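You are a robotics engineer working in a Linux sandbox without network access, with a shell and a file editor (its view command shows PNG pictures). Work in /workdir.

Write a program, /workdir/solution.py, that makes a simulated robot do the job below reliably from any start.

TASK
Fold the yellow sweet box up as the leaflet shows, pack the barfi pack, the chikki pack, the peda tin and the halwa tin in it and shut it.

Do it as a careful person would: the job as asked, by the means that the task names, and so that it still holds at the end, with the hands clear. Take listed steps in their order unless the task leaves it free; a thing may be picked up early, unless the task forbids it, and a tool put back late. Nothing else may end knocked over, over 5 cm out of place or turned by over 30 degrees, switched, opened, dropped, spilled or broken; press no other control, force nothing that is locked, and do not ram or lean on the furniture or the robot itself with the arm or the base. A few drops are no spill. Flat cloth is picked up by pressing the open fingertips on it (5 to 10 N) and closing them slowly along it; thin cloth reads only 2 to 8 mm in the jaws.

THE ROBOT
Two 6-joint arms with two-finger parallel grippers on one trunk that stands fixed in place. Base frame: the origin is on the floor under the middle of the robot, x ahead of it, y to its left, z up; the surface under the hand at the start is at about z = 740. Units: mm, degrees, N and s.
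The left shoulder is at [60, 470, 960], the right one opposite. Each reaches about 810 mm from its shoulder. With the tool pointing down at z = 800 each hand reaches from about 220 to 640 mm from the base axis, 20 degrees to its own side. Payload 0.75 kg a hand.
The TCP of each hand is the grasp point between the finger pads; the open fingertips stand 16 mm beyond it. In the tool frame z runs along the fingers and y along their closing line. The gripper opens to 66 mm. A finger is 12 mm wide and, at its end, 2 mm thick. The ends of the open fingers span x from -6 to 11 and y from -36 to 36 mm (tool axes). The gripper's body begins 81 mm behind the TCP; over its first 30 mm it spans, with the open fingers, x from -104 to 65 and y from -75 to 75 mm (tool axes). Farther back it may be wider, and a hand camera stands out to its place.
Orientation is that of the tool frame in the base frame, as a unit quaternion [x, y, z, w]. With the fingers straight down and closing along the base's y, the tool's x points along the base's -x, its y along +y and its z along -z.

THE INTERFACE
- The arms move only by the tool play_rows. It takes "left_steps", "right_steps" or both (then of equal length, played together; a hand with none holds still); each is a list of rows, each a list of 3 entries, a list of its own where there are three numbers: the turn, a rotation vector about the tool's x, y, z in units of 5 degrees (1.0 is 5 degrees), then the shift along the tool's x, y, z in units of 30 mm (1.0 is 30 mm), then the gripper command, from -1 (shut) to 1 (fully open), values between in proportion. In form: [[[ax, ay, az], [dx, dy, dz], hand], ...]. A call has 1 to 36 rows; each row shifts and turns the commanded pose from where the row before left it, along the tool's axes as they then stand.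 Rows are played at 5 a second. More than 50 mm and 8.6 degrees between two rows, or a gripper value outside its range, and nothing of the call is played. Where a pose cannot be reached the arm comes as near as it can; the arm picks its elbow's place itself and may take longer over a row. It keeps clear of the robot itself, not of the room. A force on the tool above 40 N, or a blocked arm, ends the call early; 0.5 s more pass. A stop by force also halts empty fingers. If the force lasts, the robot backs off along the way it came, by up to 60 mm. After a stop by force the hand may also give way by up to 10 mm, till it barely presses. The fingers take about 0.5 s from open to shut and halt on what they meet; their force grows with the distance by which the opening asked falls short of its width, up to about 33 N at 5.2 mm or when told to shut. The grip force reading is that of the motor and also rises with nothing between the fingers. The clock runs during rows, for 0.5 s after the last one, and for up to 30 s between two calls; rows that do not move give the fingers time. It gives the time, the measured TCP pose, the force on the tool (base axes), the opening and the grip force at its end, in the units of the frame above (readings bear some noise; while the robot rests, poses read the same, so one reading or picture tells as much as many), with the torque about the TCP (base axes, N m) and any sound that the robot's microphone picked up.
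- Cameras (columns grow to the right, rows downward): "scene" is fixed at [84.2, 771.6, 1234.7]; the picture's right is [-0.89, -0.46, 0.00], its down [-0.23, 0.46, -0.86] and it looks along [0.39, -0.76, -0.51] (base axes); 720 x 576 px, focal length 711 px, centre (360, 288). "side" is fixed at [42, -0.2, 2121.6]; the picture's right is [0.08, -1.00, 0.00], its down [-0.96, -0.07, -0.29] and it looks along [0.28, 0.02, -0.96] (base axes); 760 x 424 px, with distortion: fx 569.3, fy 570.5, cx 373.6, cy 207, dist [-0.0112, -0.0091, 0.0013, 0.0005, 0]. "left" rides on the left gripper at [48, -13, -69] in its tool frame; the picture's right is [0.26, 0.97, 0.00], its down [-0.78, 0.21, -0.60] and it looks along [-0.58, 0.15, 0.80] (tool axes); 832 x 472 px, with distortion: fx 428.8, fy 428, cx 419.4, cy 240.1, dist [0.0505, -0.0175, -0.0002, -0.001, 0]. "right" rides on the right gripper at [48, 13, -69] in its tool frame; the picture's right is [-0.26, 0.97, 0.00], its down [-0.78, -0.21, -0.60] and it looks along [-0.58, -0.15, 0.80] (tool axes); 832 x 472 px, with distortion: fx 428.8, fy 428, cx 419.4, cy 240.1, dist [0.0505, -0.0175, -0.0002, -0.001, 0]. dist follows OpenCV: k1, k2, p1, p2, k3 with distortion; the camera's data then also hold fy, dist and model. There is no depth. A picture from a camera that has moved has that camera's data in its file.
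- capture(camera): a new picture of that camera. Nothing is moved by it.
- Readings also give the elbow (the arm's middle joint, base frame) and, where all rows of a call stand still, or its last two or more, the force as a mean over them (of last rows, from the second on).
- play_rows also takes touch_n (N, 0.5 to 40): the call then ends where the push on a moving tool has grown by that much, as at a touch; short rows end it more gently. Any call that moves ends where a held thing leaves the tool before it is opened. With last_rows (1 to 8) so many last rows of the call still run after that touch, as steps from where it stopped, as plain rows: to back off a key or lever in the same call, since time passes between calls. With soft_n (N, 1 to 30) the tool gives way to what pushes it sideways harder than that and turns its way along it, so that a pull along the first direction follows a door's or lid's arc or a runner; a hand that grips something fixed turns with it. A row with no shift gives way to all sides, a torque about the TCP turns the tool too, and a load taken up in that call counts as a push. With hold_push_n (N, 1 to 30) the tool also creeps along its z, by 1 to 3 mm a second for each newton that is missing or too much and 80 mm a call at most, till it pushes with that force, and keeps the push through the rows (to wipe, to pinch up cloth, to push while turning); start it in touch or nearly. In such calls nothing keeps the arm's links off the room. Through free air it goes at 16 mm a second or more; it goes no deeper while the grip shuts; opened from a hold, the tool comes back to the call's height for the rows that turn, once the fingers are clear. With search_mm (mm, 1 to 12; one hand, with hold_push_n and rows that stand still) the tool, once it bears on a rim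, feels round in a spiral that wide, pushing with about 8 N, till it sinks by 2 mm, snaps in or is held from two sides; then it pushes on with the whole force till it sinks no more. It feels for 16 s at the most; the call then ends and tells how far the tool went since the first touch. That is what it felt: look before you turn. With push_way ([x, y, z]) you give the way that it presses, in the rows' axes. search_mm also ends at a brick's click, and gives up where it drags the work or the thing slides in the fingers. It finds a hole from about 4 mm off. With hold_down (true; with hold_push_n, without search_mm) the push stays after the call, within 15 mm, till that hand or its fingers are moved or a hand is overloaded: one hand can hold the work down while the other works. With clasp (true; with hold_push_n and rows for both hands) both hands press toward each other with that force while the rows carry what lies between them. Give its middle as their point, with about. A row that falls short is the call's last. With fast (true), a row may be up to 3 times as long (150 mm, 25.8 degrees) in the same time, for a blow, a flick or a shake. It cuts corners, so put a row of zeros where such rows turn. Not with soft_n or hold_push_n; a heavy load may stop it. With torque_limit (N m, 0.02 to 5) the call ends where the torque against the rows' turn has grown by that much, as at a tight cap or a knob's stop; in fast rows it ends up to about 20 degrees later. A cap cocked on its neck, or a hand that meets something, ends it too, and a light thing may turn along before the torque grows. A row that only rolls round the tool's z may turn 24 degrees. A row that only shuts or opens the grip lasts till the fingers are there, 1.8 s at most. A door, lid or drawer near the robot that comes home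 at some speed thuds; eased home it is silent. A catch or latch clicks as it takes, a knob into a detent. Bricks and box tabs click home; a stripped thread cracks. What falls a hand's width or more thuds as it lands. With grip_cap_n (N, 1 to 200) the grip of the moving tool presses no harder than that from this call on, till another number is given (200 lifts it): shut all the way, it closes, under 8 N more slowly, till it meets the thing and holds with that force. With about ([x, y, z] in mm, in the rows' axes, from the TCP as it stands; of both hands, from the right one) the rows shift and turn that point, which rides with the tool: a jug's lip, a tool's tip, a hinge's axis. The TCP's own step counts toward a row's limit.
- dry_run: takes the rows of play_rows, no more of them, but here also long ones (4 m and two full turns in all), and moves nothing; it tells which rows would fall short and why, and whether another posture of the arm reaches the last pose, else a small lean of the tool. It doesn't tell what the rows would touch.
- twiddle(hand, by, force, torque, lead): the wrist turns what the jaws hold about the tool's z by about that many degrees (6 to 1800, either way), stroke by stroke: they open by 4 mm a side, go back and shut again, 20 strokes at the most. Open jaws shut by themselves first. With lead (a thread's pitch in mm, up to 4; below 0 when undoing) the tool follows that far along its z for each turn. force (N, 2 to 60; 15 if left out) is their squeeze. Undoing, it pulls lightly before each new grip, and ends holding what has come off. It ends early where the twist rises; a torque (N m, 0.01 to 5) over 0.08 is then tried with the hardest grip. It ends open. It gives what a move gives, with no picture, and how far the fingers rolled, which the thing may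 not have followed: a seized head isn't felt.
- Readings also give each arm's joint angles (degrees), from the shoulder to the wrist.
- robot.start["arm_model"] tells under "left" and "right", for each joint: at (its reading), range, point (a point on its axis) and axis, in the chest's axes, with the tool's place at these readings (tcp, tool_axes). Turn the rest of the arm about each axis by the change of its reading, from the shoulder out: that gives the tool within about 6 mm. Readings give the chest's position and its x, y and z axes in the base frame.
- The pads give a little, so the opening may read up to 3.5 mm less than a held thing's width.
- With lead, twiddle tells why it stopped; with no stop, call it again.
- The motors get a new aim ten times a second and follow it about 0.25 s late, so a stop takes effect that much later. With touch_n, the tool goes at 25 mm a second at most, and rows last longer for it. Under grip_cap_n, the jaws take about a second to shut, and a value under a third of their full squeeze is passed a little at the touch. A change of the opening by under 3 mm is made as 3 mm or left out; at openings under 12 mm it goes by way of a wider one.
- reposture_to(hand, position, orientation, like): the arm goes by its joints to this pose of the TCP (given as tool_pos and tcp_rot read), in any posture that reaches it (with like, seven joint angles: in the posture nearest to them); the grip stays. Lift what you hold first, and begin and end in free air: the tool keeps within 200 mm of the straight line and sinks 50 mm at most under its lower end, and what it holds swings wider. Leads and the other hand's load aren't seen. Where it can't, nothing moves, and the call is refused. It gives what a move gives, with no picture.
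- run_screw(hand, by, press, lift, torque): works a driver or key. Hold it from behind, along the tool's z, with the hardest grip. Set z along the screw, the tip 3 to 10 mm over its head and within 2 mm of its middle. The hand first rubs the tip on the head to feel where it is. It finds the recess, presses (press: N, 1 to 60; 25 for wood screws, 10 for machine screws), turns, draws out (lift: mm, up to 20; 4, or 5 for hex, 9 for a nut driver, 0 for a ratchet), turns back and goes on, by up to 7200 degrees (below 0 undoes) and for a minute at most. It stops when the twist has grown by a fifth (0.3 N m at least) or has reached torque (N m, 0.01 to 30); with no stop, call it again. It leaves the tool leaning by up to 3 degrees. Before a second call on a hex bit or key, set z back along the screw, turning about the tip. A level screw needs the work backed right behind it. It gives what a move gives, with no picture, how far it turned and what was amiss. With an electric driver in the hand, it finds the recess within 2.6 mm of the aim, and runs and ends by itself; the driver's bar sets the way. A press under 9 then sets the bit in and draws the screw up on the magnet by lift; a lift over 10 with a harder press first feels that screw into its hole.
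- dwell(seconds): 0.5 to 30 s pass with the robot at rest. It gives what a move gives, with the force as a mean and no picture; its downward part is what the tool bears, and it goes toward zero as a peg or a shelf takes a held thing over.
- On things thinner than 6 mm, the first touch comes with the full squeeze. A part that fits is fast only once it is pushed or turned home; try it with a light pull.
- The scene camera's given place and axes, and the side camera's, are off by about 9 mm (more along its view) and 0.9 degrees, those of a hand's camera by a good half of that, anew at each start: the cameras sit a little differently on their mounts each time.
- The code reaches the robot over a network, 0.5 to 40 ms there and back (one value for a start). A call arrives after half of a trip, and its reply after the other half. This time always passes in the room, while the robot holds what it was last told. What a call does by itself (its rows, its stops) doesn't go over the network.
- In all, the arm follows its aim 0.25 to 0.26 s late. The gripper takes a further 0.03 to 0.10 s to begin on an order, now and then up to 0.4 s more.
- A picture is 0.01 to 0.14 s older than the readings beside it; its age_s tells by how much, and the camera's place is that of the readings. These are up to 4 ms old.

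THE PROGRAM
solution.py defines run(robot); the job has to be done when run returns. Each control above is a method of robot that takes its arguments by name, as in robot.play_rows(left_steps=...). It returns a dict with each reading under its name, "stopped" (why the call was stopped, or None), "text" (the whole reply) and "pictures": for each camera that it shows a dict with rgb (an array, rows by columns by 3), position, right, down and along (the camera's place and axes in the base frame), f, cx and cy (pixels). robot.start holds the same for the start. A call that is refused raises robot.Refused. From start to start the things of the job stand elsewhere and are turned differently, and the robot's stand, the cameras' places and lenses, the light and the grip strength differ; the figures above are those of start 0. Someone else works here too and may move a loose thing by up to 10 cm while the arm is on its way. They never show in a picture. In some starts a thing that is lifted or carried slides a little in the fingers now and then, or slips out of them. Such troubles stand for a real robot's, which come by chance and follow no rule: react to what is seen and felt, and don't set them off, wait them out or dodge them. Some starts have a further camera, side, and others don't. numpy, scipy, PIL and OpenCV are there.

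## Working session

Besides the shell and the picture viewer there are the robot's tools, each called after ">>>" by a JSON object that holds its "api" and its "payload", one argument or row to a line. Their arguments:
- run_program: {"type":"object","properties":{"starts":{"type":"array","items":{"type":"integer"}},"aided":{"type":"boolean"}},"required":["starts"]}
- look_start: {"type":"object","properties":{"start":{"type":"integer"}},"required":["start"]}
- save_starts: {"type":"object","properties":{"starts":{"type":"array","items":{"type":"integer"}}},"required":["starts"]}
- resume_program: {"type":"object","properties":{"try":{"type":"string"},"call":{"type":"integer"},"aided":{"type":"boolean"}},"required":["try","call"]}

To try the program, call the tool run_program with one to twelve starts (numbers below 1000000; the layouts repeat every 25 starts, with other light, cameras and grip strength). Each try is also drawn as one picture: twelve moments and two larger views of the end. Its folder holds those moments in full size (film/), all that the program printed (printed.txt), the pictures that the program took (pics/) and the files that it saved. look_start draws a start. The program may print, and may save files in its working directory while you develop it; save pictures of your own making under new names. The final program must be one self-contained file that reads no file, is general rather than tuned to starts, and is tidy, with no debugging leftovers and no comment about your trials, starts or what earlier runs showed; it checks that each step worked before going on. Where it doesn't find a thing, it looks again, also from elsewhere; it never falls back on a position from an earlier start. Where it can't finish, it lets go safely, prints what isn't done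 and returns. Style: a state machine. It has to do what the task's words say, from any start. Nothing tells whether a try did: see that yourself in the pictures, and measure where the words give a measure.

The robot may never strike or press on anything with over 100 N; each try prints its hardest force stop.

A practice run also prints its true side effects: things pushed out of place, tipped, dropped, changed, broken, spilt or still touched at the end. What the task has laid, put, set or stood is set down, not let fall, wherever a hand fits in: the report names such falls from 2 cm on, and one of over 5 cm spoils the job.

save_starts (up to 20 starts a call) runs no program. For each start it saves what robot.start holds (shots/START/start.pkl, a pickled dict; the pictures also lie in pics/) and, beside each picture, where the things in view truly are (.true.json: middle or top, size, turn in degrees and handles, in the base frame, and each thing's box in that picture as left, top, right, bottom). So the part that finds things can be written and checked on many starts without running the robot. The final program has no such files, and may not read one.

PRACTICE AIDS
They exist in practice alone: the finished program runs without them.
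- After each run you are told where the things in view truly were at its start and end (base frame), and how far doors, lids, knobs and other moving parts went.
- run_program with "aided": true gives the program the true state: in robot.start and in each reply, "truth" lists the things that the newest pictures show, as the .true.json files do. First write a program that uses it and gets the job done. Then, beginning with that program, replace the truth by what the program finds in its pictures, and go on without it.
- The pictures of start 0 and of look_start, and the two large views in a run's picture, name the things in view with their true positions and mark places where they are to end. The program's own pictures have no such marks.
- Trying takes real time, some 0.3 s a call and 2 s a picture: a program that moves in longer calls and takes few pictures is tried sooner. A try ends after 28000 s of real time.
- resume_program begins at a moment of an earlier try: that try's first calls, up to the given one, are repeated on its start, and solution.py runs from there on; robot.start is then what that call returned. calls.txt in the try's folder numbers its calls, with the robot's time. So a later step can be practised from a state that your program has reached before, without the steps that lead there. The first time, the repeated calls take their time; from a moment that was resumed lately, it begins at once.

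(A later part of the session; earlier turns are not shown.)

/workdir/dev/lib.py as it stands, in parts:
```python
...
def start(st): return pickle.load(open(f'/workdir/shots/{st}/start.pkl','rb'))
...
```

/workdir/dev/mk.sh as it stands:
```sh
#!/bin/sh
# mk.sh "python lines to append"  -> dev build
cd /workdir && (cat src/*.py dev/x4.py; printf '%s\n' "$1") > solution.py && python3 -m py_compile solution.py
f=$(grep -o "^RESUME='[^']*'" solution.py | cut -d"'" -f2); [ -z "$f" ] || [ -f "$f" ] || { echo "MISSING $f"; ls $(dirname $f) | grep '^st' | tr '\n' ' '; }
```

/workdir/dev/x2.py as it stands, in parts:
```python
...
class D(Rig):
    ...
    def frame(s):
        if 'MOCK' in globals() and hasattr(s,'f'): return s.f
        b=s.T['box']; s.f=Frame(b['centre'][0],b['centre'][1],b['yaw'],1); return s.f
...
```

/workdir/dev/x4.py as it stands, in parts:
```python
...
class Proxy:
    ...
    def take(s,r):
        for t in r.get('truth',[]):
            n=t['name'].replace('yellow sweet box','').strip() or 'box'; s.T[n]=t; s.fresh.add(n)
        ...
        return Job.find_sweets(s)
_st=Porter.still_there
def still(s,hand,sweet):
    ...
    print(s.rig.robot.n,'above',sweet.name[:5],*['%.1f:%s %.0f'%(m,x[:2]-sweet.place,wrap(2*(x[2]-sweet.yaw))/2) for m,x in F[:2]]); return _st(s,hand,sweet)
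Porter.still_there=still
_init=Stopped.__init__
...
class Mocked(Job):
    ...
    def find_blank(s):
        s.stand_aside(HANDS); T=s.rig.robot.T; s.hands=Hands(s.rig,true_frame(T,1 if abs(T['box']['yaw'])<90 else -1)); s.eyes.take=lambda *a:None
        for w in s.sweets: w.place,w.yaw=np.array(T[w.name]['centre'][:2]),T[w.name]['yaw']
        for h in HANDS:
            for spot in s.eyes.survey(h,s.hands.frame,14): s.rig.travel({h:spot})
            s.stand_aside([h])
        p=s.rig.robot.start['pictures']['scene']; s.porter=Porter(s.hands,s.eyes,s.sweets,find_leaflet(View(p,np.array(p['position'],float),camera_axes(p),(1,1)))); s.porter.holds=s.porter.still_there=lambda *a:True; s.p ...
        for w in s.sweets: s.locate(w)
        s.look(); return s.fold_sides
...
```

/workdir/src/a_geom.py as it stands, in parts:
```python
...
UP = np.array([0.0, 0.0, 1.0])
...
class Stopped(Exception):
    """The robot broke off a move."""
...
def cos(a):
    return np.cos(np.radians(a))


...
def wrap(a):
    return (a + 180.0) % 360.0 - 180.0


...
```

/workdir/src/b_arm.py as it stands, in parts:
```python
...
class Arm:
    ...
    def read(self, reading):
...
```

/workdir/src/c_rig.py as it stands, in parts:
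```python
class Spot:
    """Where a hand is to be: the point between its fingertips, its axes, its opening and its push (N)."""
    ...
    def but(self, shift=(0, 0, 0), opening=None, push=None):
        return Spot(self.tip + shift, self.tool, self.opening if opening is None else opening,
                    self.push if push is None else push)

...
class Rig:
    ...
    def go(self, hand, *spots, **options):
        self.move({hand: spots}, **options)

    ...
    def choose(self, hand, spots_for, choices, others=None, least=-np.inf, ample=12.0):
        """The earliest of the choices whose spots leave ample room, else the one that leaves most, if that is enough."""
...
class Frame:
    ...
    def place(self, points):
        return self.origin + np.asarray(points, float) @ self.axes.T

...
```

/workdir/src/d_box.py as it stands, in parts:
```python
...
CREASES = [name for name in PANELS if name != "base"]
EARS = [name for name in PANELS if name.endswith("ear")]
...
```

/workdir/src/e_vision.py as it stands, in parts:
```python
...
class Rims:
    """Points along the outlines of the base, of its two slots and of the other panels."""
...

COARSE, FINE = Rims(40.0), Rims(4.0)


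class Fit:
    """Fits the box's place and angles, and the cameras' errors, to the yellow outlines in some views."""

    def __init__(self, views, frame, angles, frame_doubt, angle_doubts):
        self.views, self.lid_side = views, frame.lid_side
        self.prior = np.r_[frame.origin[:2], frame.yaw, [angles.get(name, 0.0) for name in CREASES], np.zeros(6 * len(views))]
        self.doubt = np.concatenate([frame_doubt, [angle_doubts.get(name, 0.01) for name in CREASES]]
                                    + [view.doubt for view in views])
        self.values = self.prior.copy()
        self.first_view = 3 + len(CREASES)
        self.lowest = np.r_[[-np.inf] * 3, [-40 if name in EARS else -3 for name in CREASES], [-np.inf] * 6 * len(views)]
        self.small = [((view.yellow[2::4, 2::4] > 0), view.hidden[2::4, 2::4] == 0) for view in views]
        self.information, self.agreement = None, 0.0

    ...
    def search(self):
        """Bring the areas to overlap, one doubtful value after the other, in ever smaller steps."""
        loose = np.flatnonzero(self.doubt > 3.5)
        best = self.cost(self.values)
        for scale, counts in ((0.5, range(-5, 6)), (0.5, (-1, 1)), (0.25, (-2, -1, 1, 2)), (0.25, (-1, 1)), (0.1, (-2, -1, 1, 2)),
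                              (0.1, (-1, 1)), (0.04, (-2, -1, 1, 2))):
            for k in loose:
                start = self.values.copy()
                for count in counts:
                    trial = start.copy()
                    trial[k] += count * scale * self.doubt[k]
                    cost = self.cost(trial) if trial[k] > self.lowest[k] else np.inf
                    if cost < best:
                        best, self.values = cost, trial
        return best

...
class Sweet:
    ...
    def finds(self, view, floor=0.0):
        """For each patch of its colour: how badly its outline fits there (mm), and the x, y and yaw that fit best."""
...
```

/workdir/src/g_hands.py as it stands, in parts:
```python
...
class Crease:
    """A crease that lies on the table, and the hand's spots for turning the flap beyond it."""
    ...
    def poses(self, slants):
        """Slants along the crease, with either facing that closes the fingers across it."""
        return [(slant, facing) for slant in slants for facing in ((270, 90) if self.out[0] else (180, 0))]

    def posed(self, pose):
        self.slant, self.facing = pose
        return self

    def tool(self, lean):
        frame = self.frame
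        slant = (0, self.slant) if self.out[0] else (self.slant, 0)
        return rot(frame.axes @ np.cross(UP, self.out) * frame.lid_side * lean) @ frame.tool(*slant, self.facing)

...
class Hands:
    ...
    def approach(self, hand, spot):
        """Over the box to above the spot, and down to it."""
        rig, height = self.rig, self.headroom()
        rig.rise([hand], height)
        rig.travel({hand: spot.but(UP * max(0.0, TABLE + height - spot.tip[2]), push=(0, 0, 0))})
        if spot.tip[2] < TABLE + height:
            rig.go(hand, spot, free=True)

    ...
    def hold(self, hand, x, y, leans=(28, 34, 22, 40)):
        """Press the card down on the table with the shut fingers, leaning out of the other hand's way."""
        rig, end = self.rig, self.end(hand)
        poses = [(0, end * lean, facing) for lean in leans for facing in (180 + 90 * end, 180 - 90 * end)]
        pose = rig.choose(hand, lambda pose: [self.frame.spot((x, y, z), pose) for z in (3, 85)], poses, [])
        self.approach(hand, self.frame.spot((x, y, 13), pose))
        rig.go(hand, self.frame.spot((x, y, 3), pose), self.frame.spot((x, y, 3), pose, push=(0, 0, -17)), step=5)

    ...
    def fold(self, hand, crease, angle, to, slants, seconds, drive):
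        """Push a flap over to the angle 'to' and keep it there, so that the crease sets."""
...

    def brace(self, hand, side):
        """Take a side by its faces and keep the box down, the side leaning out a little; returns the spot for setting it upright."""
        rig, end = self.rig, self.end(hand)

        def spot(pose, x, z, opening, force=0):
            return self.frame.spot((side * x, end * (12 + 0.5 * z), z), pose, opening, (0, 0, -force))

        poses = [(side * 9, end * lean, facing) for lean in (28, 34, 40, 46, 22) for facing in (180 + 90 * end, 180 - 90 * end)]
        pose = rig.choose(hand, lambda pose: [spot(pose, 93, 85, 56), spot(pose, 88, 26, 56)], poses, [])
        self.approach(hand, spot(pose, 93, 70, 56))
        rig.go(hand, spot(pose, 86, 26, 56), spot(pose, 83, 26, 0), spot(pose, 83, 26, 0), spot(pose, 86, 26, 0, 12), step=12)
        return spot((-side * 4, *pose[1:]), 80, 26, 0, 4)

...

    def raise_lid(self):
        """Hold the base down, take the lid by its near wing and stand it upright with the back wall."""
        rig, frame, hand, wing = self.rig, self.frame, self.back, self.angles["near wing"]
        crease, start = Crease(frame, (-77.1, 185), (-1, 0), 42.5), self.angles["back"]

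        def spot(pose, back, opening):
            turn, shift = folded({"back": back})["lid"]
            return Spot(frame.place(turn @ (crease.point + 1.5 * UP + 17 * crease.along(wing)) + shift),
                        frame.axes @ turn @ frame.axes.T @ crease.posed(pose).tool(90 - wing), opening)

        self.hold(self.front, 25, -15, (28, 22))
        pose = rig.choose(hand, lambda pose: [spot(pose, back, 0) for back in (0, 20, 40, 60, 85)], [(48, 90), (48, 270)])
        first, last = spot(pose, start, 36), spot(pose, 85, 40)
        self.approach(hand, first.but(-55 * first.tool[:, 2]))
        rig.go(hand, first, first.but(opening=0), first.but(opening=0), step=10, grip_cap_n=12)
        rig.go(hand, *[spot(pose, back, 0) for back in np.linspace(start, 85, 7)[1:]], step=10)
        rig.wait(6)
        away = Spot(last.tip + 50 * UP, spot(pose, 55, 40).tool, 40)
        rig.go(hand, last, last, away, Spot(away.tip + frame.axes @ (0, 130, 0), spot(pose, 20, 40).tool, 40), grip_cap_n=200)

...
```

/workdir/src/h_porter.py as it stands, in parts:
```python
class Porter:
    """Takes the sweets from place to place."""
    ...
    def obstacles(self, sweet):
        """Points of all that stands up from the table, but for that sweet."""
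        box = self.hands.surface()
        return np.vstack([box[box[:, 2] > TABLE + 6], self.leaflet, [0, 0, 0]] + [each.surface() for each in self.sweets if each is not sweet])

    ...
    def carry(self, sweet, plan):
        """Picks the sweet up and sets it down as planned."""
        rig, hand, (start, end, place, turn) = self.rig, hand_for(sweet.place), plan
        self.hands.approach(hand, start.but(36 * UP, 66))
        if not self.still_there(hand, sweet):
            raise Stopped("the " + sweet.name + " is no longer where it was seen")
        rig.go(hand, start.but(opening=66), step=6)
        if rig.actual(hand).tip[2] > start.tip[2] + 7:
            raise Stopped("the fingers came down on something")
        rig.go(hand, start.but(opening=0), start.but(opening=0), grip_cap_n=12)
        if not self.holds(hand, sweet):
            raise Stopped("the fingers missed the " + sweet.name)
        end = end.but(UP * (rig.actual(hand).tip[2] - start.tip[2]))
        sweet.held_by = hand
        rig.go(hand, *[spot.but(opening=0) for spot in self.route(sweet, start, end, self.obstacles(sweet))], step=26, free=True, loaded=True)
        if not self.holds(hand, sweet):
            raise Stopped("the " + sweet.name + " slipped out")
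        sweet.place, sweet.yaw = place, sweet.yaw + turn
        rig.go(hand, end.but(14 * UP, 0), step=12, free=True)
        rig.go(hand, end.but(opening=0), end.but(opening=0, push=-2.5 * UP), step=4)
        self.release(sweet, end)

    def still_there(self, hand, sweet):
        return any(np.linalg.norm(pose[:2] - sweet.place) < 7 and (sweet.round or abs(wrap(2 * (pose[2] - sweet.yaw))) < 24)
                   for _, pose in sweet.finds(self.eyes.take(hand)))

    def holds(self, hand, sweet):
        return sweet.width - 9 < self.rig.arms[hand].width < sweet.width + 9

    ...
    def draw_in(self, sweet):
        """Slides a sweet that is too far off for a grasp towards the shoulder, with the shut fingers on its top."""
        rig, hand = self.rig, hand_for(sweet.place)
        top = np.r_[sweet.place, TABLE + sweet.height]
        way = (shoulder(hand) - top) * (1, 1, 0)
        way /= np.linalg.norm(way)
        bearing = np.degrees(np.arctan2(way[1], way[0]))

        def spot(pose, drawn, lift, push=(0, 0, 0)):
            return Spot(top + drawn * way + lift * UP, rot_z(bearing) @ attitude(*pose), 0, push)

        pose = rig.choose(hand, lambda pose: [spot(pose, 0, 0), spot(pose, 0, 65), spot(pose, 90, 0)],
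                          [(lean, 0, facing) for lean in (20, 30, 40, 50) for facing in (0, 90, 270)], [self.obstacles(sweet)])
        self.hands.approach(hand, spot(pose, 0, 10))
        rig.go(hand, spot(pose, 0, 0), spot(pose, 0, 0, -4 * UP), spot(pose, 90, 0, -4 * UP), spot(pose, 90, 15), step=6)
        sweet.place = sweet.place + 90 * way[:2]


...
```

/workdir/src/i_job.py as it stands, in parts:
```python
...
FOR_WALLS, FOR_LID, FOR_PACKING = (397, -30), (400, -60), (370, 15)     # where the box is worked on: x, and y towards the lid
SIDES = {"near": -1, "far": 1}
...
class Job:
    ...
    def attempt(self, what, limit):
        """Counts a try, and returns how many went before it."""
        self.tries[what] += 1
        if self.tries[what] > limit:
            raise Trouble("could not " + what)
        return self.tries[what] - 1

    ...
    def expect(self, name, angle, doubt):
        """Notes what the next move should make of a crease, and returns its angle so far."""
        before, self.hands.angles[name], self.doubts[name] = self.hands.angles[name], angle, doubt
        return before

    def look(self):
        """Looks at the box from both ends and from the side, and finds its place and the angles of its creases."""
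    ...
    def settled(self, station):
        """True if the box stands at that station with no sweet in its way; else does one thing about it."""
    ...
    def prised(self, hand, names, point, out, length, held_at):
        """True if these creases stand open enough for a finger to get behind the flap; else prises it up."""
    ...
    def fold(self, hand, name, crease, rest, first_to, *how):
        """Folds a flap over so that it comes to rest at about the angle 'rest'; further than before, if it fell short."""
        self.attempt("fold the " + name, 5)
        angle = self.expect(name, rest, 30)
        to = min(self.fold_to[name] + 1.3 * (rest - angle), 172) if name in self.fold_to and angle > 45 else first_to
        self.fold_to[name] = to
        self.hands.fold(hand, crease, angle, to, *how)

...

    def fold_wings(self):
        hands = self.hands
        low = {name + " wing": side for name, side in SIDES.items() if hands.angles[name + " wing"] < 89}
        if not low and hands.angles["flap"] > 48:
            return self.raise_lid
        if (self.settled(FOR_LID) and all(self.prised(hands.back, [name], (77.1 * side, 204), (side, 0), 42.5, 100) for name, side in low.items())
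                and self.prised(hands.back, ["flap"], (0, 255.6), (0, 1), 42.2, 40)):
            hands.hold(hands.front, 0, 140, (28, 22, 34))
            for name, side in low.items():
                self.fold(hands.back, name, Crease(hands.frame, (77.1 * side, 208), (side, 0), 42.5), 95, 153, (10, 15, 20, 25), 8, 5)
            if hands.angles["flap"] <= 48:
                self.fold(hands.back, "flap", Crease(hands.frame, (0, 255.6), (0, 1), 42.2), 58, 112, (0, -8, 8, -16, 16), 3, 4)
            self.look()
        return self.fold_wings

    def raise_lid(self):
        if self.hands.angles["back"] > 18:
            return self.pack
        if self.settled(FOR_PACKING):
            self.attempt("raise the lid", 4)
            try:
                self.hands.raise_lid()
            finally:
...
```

View /workdir/v/m.png

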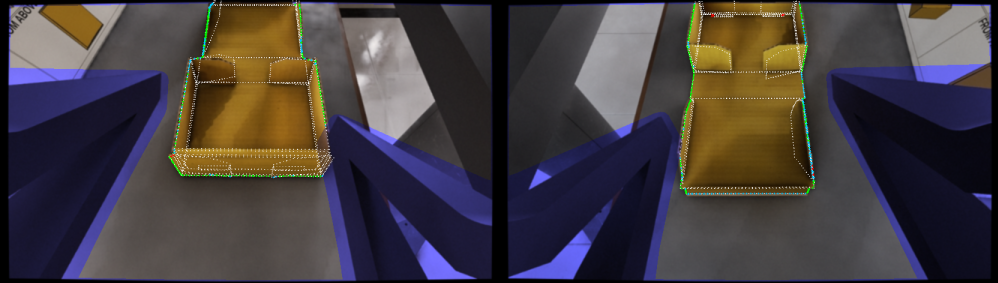

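```bash
cd /workdir; grep -A1 -E "^(36[5-9]|37[0-9]|38[0-9]) " runs/083_start13/log.txt | grep -v '^--' | tr -d '\n' | sed 's/\([0-9][0-9][0-9] [pdr]\)/\n\1/g' | sed 's/      / /g' | cut -c1-130; for s in 7 2; do awk '/fold_wings/{f=1} f' runs/083_start$s/trace.txt | cut -c1-120 | grep -v "^[0-9]* peer" ; done
```

```text
365 play hold.approach.travel l F[-2  3  2] w0 g26 r F[ 4  0 -2] w66 g0 l e[-1.   1.2 -0.4]
366 play fold_wings.hold.approach l F[-6  9  2] w0 g26 r F[ 4  0 -3] w66 g0 l e[-2.6  0.5  0.3]
367 play fold_wings.hold l F[ 10 -14  20] w0 g26 r F[ 4  1 -3] w66 g0 l e[-0.8  0.8  0.1]
368 play push_up.approach.travel l F[  8 -13  21] w0 g26 r F[-3 -5  2] w66 g0 r e[ 0.4  0.2 -1.6]
369 play fold.push_up.approach l F[  9 -13  21] w0 g25 r F[1 1 3] w66 g0 r e[-0.1  0.2 -0.8]
370 play fold.fold.push_up l F[  8 -13  20] w0 g26 r F[-4 -3  4] w66 g0 r e[-0.6  1.6 -3.7]
371 play fold.fold.push_up l F[  8 -12  21] w0 g26 r F[-3  0 -9] w51 g1 r e[ 0.8 -1.2 -1.4]
372 play fold_wings.fold.fold l F[  6 -10  22] w0 g25 r F[3 4 7] w20 g0 r e[ 0.4 -1.6  0.5]
373 dwel fold.fold.wait l F[ 5 -9 21] w0 g25 r F[1 2 6] w20 g0
374 play fold_wings.fold.fold l F[ 5 -8 22] w0 g26 r F[ 0 -1 -5] w48 g0 r e[ 0.3 -0.9 -1.5]
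375 play push_up.approach.travel l F[ 4 -7 21] w0 g25 r F[-10  -5   0] w66 g0 r e[-0.2  0.3 -0.3]
376 play fold.push_up.approach l F[ 4 -8 22] w0 g25 r F[3 1 3] w66 g0 r e[1.2 0.8 0.9]
377 play fold.fold.push_up l F[ 4 -7 21] w0 g26 r F[2 1 3] w66 g0 r e[ 0.   2.6 -2.7]
378 play fold.fold.push_up l F[ 6 -8 22] w0 g26 r F[14  7 -8] w51 g2 r e[-4.3  0.4 -7.1]
379 play fold_wings.fold.fold l F[-2  2  0] w0 g26 r F[-3 -3  0] w21 g1
380 play fold.fold l F[-9 11 26] w0 g25 r F[-4 -2  0] w21 g1 l e[-6.2  2.6  0.4]
381 dwel fold.fold.wait l F[-8  9 26] w0 g26 r F[ 0 -2  0] w21 g1
382 play fold_wings.fold.fold l F[-4  4 26] w0 g25 r F[ 0  0 -4] w48 g0 r e[-4.1 -2.4 -5.3]
383 play push_up.approach.travel l F[-4  3 27] w0 g26 r F[ 8  6 -3] w66 g0 r e[-2.8 -3.  -1.9]
384 repo push_up.approach.travel l F[-3  4 26] w0 g25 r F[ 0  1 -3] w66 g0
385 play fold.push_up.approach l F[-5  4 26] w0 g26 r F[2 1 3] w66 g0 r e[-0.9  0.4 -2.5]
386 play fold.fold.push_up l F[-4  2 25] w0 g26 r F[-7 -6  6] w66 g0 r e[ 0.   2.8 -2.8]
387 play fold.fold.push_up l F[-6  6 26] w0 g26 r F[-1 -3 -6] w51 g1 r e[ 2.4 -0.7 -1.6]
388 play fold_wings.fold.fold l F[-5  4 26] w0 g26 r F[-7 -9  3] w40 g1 r e[ 3.7  2.9 -1.7]
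389 dwel fold.fold.wait l F[-5  6 27] w0 g26 r F[-6 -9  2] w40 g1
390 play fold_wings.fold.fold l F[-5  4 25] w0 g26 r F[ 0 -1 -6] w48 g0
312 == fold_wings t=772
322 look 0.99 [402 -59 0] e-2.1,-0.4,0.2 fr=90(90) to=90(77) in=90(102) ffe=90(90) fbe=82(87) nfe=90(90) nbe=85(89)
336 look 0.99 [402 -61 0] e-2.3,0.4,0.0
350 look 0.99 [402 -62 0] e-2.2,-0.0,0.0 nw=27(28)
364 look 0.99 [401 -63 0] e-2.2,0.2,0.5 fw=9(9)
378 look 0.99 [400 -64 1] e-2.2,-0.4,-0.1 fw=30(32)
392 look 0.98 [400 -64 1] e-2.9,0.3,-0.0 fl=27(26)
423 look 0.89 [400 -65 1] e-2.3,-0.2,0.3 fl=58(56) fbe=85(87) fw=128(97) nbe=80(88) nw=93(93)
423 == raise_lid t=1053
433 look 0.89 [372 15 -0] e-2.2,0.5,-0.2 to=90(86) nbe=86(88)
447 look 0.91 [370 10 -0] e-2.8,-0.7,-0.2 ba=30(29) nbe=81(88)
447 == pack t=1121
455 above barfi 0.5:[-0.   1.4] 0
468 look 0.91 [371 11 -0] e-2.5,-0.3,-0.1 fbe=83(87) nbe=76(89)
481 above chikk 0.4:[ 1.3 -1.8] -0
493 look 0.91 [371 11 -0] e-2.4,-0.1,-0.1
505 above peda  1.7:[-1.2  2.1] 17
518 look 0.91 [371 11 -0] e-2.4,0.1,-0.1 nbe=78(89)
532 above halwa 0.7:[-0.4 -0.2] 1
545 look 0.91 [371 11 -0] e-2.3,-0.1,-0.2 fbe=80(87) nbe=75(89)
548 == shut t=1356
573 look 0.97 [371 1 -1] e-2.2,-0.9,0.4 ba=89(88) li=92(93) fl=68(85) fs=93(89) fbe=69(89) ns=93(89) nbe=109(89)
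DONE 574 t=1433 {'bring the box to its place of work': 4, 'prise up the far side': 2, 'prise up the near wing': 2, 'pris
324 == fold_wings t=812
334 look 0.99 [398 -58 1] e-1.2,3.3,0.4 to=90(79) in=90(100) nfe=90(90)
348 look 0.98 [397 -60 1] e-1.2,4.4,0.5 to=90(84) in=90(96) nbe=75(86)
362 look 0.99 [397 -61 2] e-0.5,4.2,0.6 nw=28(29)
376 look 0.99 [396 -61 2] e-0.7,3.7,0.8 fw=7(8) nbe=77(86)
390 look 0.99 [395 -62 2] e-0.8,3.8,0.5 fw=29(31)
404 look 0.99 [394 -63 2] e-0.8,4.0,0.4 nbe=65(86)
418 look 0.99 [393 -64 2] e-1.3,3.7,0.3
432 look 0.98 [392 -65 2] e-0.7,3.4,0.3 fl=17(17) nbe=74(86)
463 look 0.98 [396 -62 5] e-1.2,4.7,0.7 fl=60(58) fw=89(89) nw=90(90)
463 == raise_lid t=1154
473 look 0.99 [369 15 0] e-1.6,3.6,0.4
487 look 0.98 [369 8 1] e-1.2,3.3,0.7 ba=28(27) fbe=74(89)
487 == pack t=1224
495 above barfi
496 stopped: the barfi pack is no longer where it was seen
502 look 0.97 [368 8 1] e-1.5,3.0,0.6 fbe=81(89) nbe=70(87)
514 above barfi 2.2:[0.9 1. ] -0
527 look 0.98 [369 8 1] e-1.3,3.1,0.7 fbe=86(89) nbe=73(87)
540 above chikk 0.7:[-0.3 -1.3] -1
544 carry >> stopped in row 6 (right hand): the held thing left the tool; the commanded pose is now the measured one
554 look 0.98 [369 8 1] e-1.2,3.3,0.6
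566 above chikk 5.7:[-4.9  1. ] 1
579 look 0.99 [369 7 0] e-1.5,2.8,0.5
593 above peda  0.4:[ 1.9 -0.4] -4
606 look 0.99 [369 7 1] e-1.1,3.1,0.6
620 above halwa 0.5:[0.3 0.9] 25
633 look 0.99 [367 7 1] e-1.6,2.8,0.8 fbe=77(88) ns=90(90)
636 == shut t=1557
661 look 0.99 [369 4 1] e-1.6,3.9,0.1 ba=88(88) li=91(92) fl=118(87) fs=92(89) fbe=85(89) nbe=85(90)
DONE 662 t=1631 {'bring the box to its place of work': 4, 'prise up the far side': 3, 'lock the front wall': 2, 'prise u
```

```bash
cd /workdir; python3 - <<'E'
p='src/e_vision.py'; s=open(p).read()
s=s.replace('''        self.lowest = np.r_[[-np.inf] * 3, [-40 if name in EARS else -3 for name in CREASES], [-np.inf] * 6 * len(views)]
''','''        self.ranges = np.vstack([[(-np.inf, np.inf)] * 3, [RANGES[name.split()[-1]] for name in CREASES], [(-np.inf, np.inf)] * 6 * len(views)])
''')
s=s.replace("if trial[k] > self.lowest[k] else np.inf","if self.ranges[k, 0] < trial[k] < self.ranges[k, 1] else np.inf")
s=s.replace('''COARSE, FINE = Rims(40.0), Rims(4.0)
''','''COARSE, FINE = Rims(40.0), Rims(4.0)
# The angles to search for each kind of crease: folded further, a panel lies within the outline of the others.
RANGES = {"front": (-3, 93), "top": (-3, 95), "inner": (-3, 135), "back": (-3, 93), "lid": (-3, 95), "flap": (-3, 105),
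          "side": (-3, 98), "ear": (-50, 95), "wing": (-3, 103)}
''')
open(p,'w').write(s)

p='src/g_hands.py'; s=open(p).read()
s=s.replace('''    def brace(self''','''    def ease(self, hand, crease, angle):
        """With the inner finger, push an upright flap back out to that angle if it leans in further."""
        def spot(inwards, height):
            across = crease.length * cos(angle) - inwards + 25
            return Spot(self.frame.place(crease.point + across * crease.out + height * UP), crease.tool(0), 50)

        crease.posed(self.rig.choose(hand, lambda pose: [crease.posed(pose) and spot(22, 85), spot(0, 26)], crease.poses((10, 15, 20, 25))))
        self.approach(hand, spot(22, 26))
        self.rig.go(hand, spot(0, 26), spot(0, 26), spot(0, 26), spot(18, 26), spot(18, 60), step=6)

    def brace(self''')
open(p,'w').write(s)

p='src/i_job.py'; s=open(p).read()
s=s.replace("if name in self.fold_to and angle > 45 else first_to","if name in self.fold_to and angle > rest - 20 else first_to")
old=s[s.index("    def fold_wings"):s.index("    def raise_lid")]
new='''    def fold_wings(self):
        hands = self.hands
        wings = {name + " wing": side for name, side in SIDES.items()}
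        low = [name for name in wings if hands.angles[name] < 89]
        high = [name for name in wings if hands.angles[name] > 100 and self.tries["ease the " + name] < 3]
        if not low and not high and hands.angles["flap"] > 48:
            return self.raise_lid
        if (self.settled(FOR_LID) and all(self.prised(hands.back, [name], (77.1 * wings[name], 204), (wings[name], 0), 42.5, 100) for name in low)
                and self.prised(hands.back, ["flap"], (0, 255.6), (0, 1), 42.2, 40)):
            hands.hold(hands.front, 0, 140, (28, 22, 34))
            for name in low + high:
                crease = Crease(hands.frame, (77.1 * wings[name], 208), (wings[name], 0), 42.5)
                if name in low:
                    self.fold(hands.back, name, crease, 96, 156, (10, 15, 20, 25), 8, 5)
                self.expect(name, 95, 20)
                hands.ease(hands.back, crease, 95 if name in low else 90 - 8 * self.attempt("ease the " + name, 3))
            if hands.angles["flap"] <= 48:
                self.fold(hands.back, "flap", Crease(hands.frame, (0, 255.6), (0, 1), 42.2), 58, 112, (0, -8, 8, -16, 16), 3, 4)
            self.look()
        return self.fold_wings

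'''
s=s.replace(old,new)
open(p,'w').write(s)

p='src/h_porter.py'; s=open(p).read()
s=s.replace('''        if not self.still_there(hand, sweet):
            raise Stopped("the " + sweet.name + " is no longer where it was seen")
        rig.go(hand, start.but(opening=66), step=6)''','''        start = start.but(self.offset(hand, sweet))
        rig.go(hand, start.but(24 * UP, 66), start.but(opening=66), step=6)''')
old=s[s.index("    def still_there"):s.index("    def holds")]
new='''    def offset(self, hand, sweet):
        """How far the sweet is from its known place, as the hand above it sees it; nothing if the fingers hide too much."""
        for miss, pose in sweet.finds(self.eyes.take(hand)):
            if np.linalg.norm(pose[:2] - sweet.place) < 13 and (sweet.round or abs(wrap(2 * (pose[2] - sweet.yaw))) < 20):
                return np.r_[pose[:2] - sweet.place, 0] * (miss < 2.4)
        raise Stopped("the " + sweet.name + " is no longer where it was seen")

'''
s=s.replace(old,new)
s=s.replace("[(lean, 0, facing) for lean in (20, 30, 40, 50) for facing in (0, 90, 270)], [self.obstacles(sweet)])",
"[(lean, across, facing) for across in (0, 15, -15, 30, -30) for lean in (20, 30, 40, 50)\n                           for facing in (0, 90, 270)], [self.obstacles(sweet)])")
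open(p,'w').write(s)

p='dev/x4.py'; s=open(p).read()
s=s.replace("_st=Porter.still_there","_st=Porter.offset").replace("Porter.still_there=still","Porter.offset=still").replace("s.porter.holds=s.porter.still_there=lambda *a:True","s.porter.holds=lambda *a:True; s.porter.offset=lambda *a:np.zeros(3)")
open(p,'w').write(s)
E
sh dev/mk.sh ""; for s in 0 2 11; do python3 dev/mock.py $s 2>&1 | grep -v "==" | tail -8 | cut -c1-150; done; python3 dev/ag.py runs/083_start13/look423.pkl runs/083_start7/look423.pkl runs/083_start7/look573.pkl runs/083_start13/look574.pkl | cut -c1-250
```

```text
  !call 231 hands -4 table 46 margin 16 x 249 leaflet 128 push_up approach travel
pick put_by peda tin [728. 275.] [641.6 300.2]
DONE 373 t=0 {'bring the box to its place of work': 3, 'pack the peda tin': 2}
  !call 232 hands -4 table 46 margin 16 x 249 leaflet 200 push_up approach travel
pick put_by chikki pack [ 691. -195.] [ 550. -290.]
DONE 382 t=0 {'bring the box to its place of work': 3, 'pack the chikki pack': 2}
  !call 232 hands -4 table 46 margin 16 x 249 leaflet 195 push_up approach travel
pick put_by halwa tin [659. 149.] [550. 290.]
DONE 378 t=0 {'bring the box to its place of work': 3, 'pack the halwa tin': 2}
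083_start13/look423.pkl 0.99  | 1.00 top-6
083_start7/look423.pkl 0.99  | 0.99 
083_start7/look573.pkl 0.97 flap-17 far wing+31 | 0.99 far wing+71
083_start13/look574.pkl 0.97 inner+5 lid+9 flap+6 far wing-10 | 1.00 far wing+29
```

```bash
cd /workdir; ls; wc -l src/*.py; cat dev/mk.sh; ls runs | tail -20
```

```text
__pycache__
dev
pics
runs
shots
solution.py
src
start0
v
   71 src/a_geom.py
  174 src/b_arm.py
  179 src/c_rig.py
   74 src/d_box.py
  255 src/e_vision.py
  103 src/f_eyes.py
  352 src/g_hands.py
  119 src/h_porter.py
  383 src/i_job.py
 1710 total
#!/bin/sh
# mk.sh "python lines to append"  -> dev build
cd /workdir && (cat src/*.py dev/x4.py; printf '%s\n' "$1") > solution.py && python3 -m py_compile solution.py
f=$(grep -o "^RESUME='[^']*'" solution.py | cut -d"'" -f2); [ -z "$f" ] || [ -f "$f" ] || { echo "MISSING $f"; ls $(dirname $f) | grep '^st' | tr '\n' ' '; }
070_start4
071_start4
072_start1
073_start0
073_start1
073_start13
073_start7
074_start7
075_start0
076_start0
077_start0
078_start0
079_start0
080_start0
081_start0
082_start0
083_start0
083_start13
083_start2
083_start7
```

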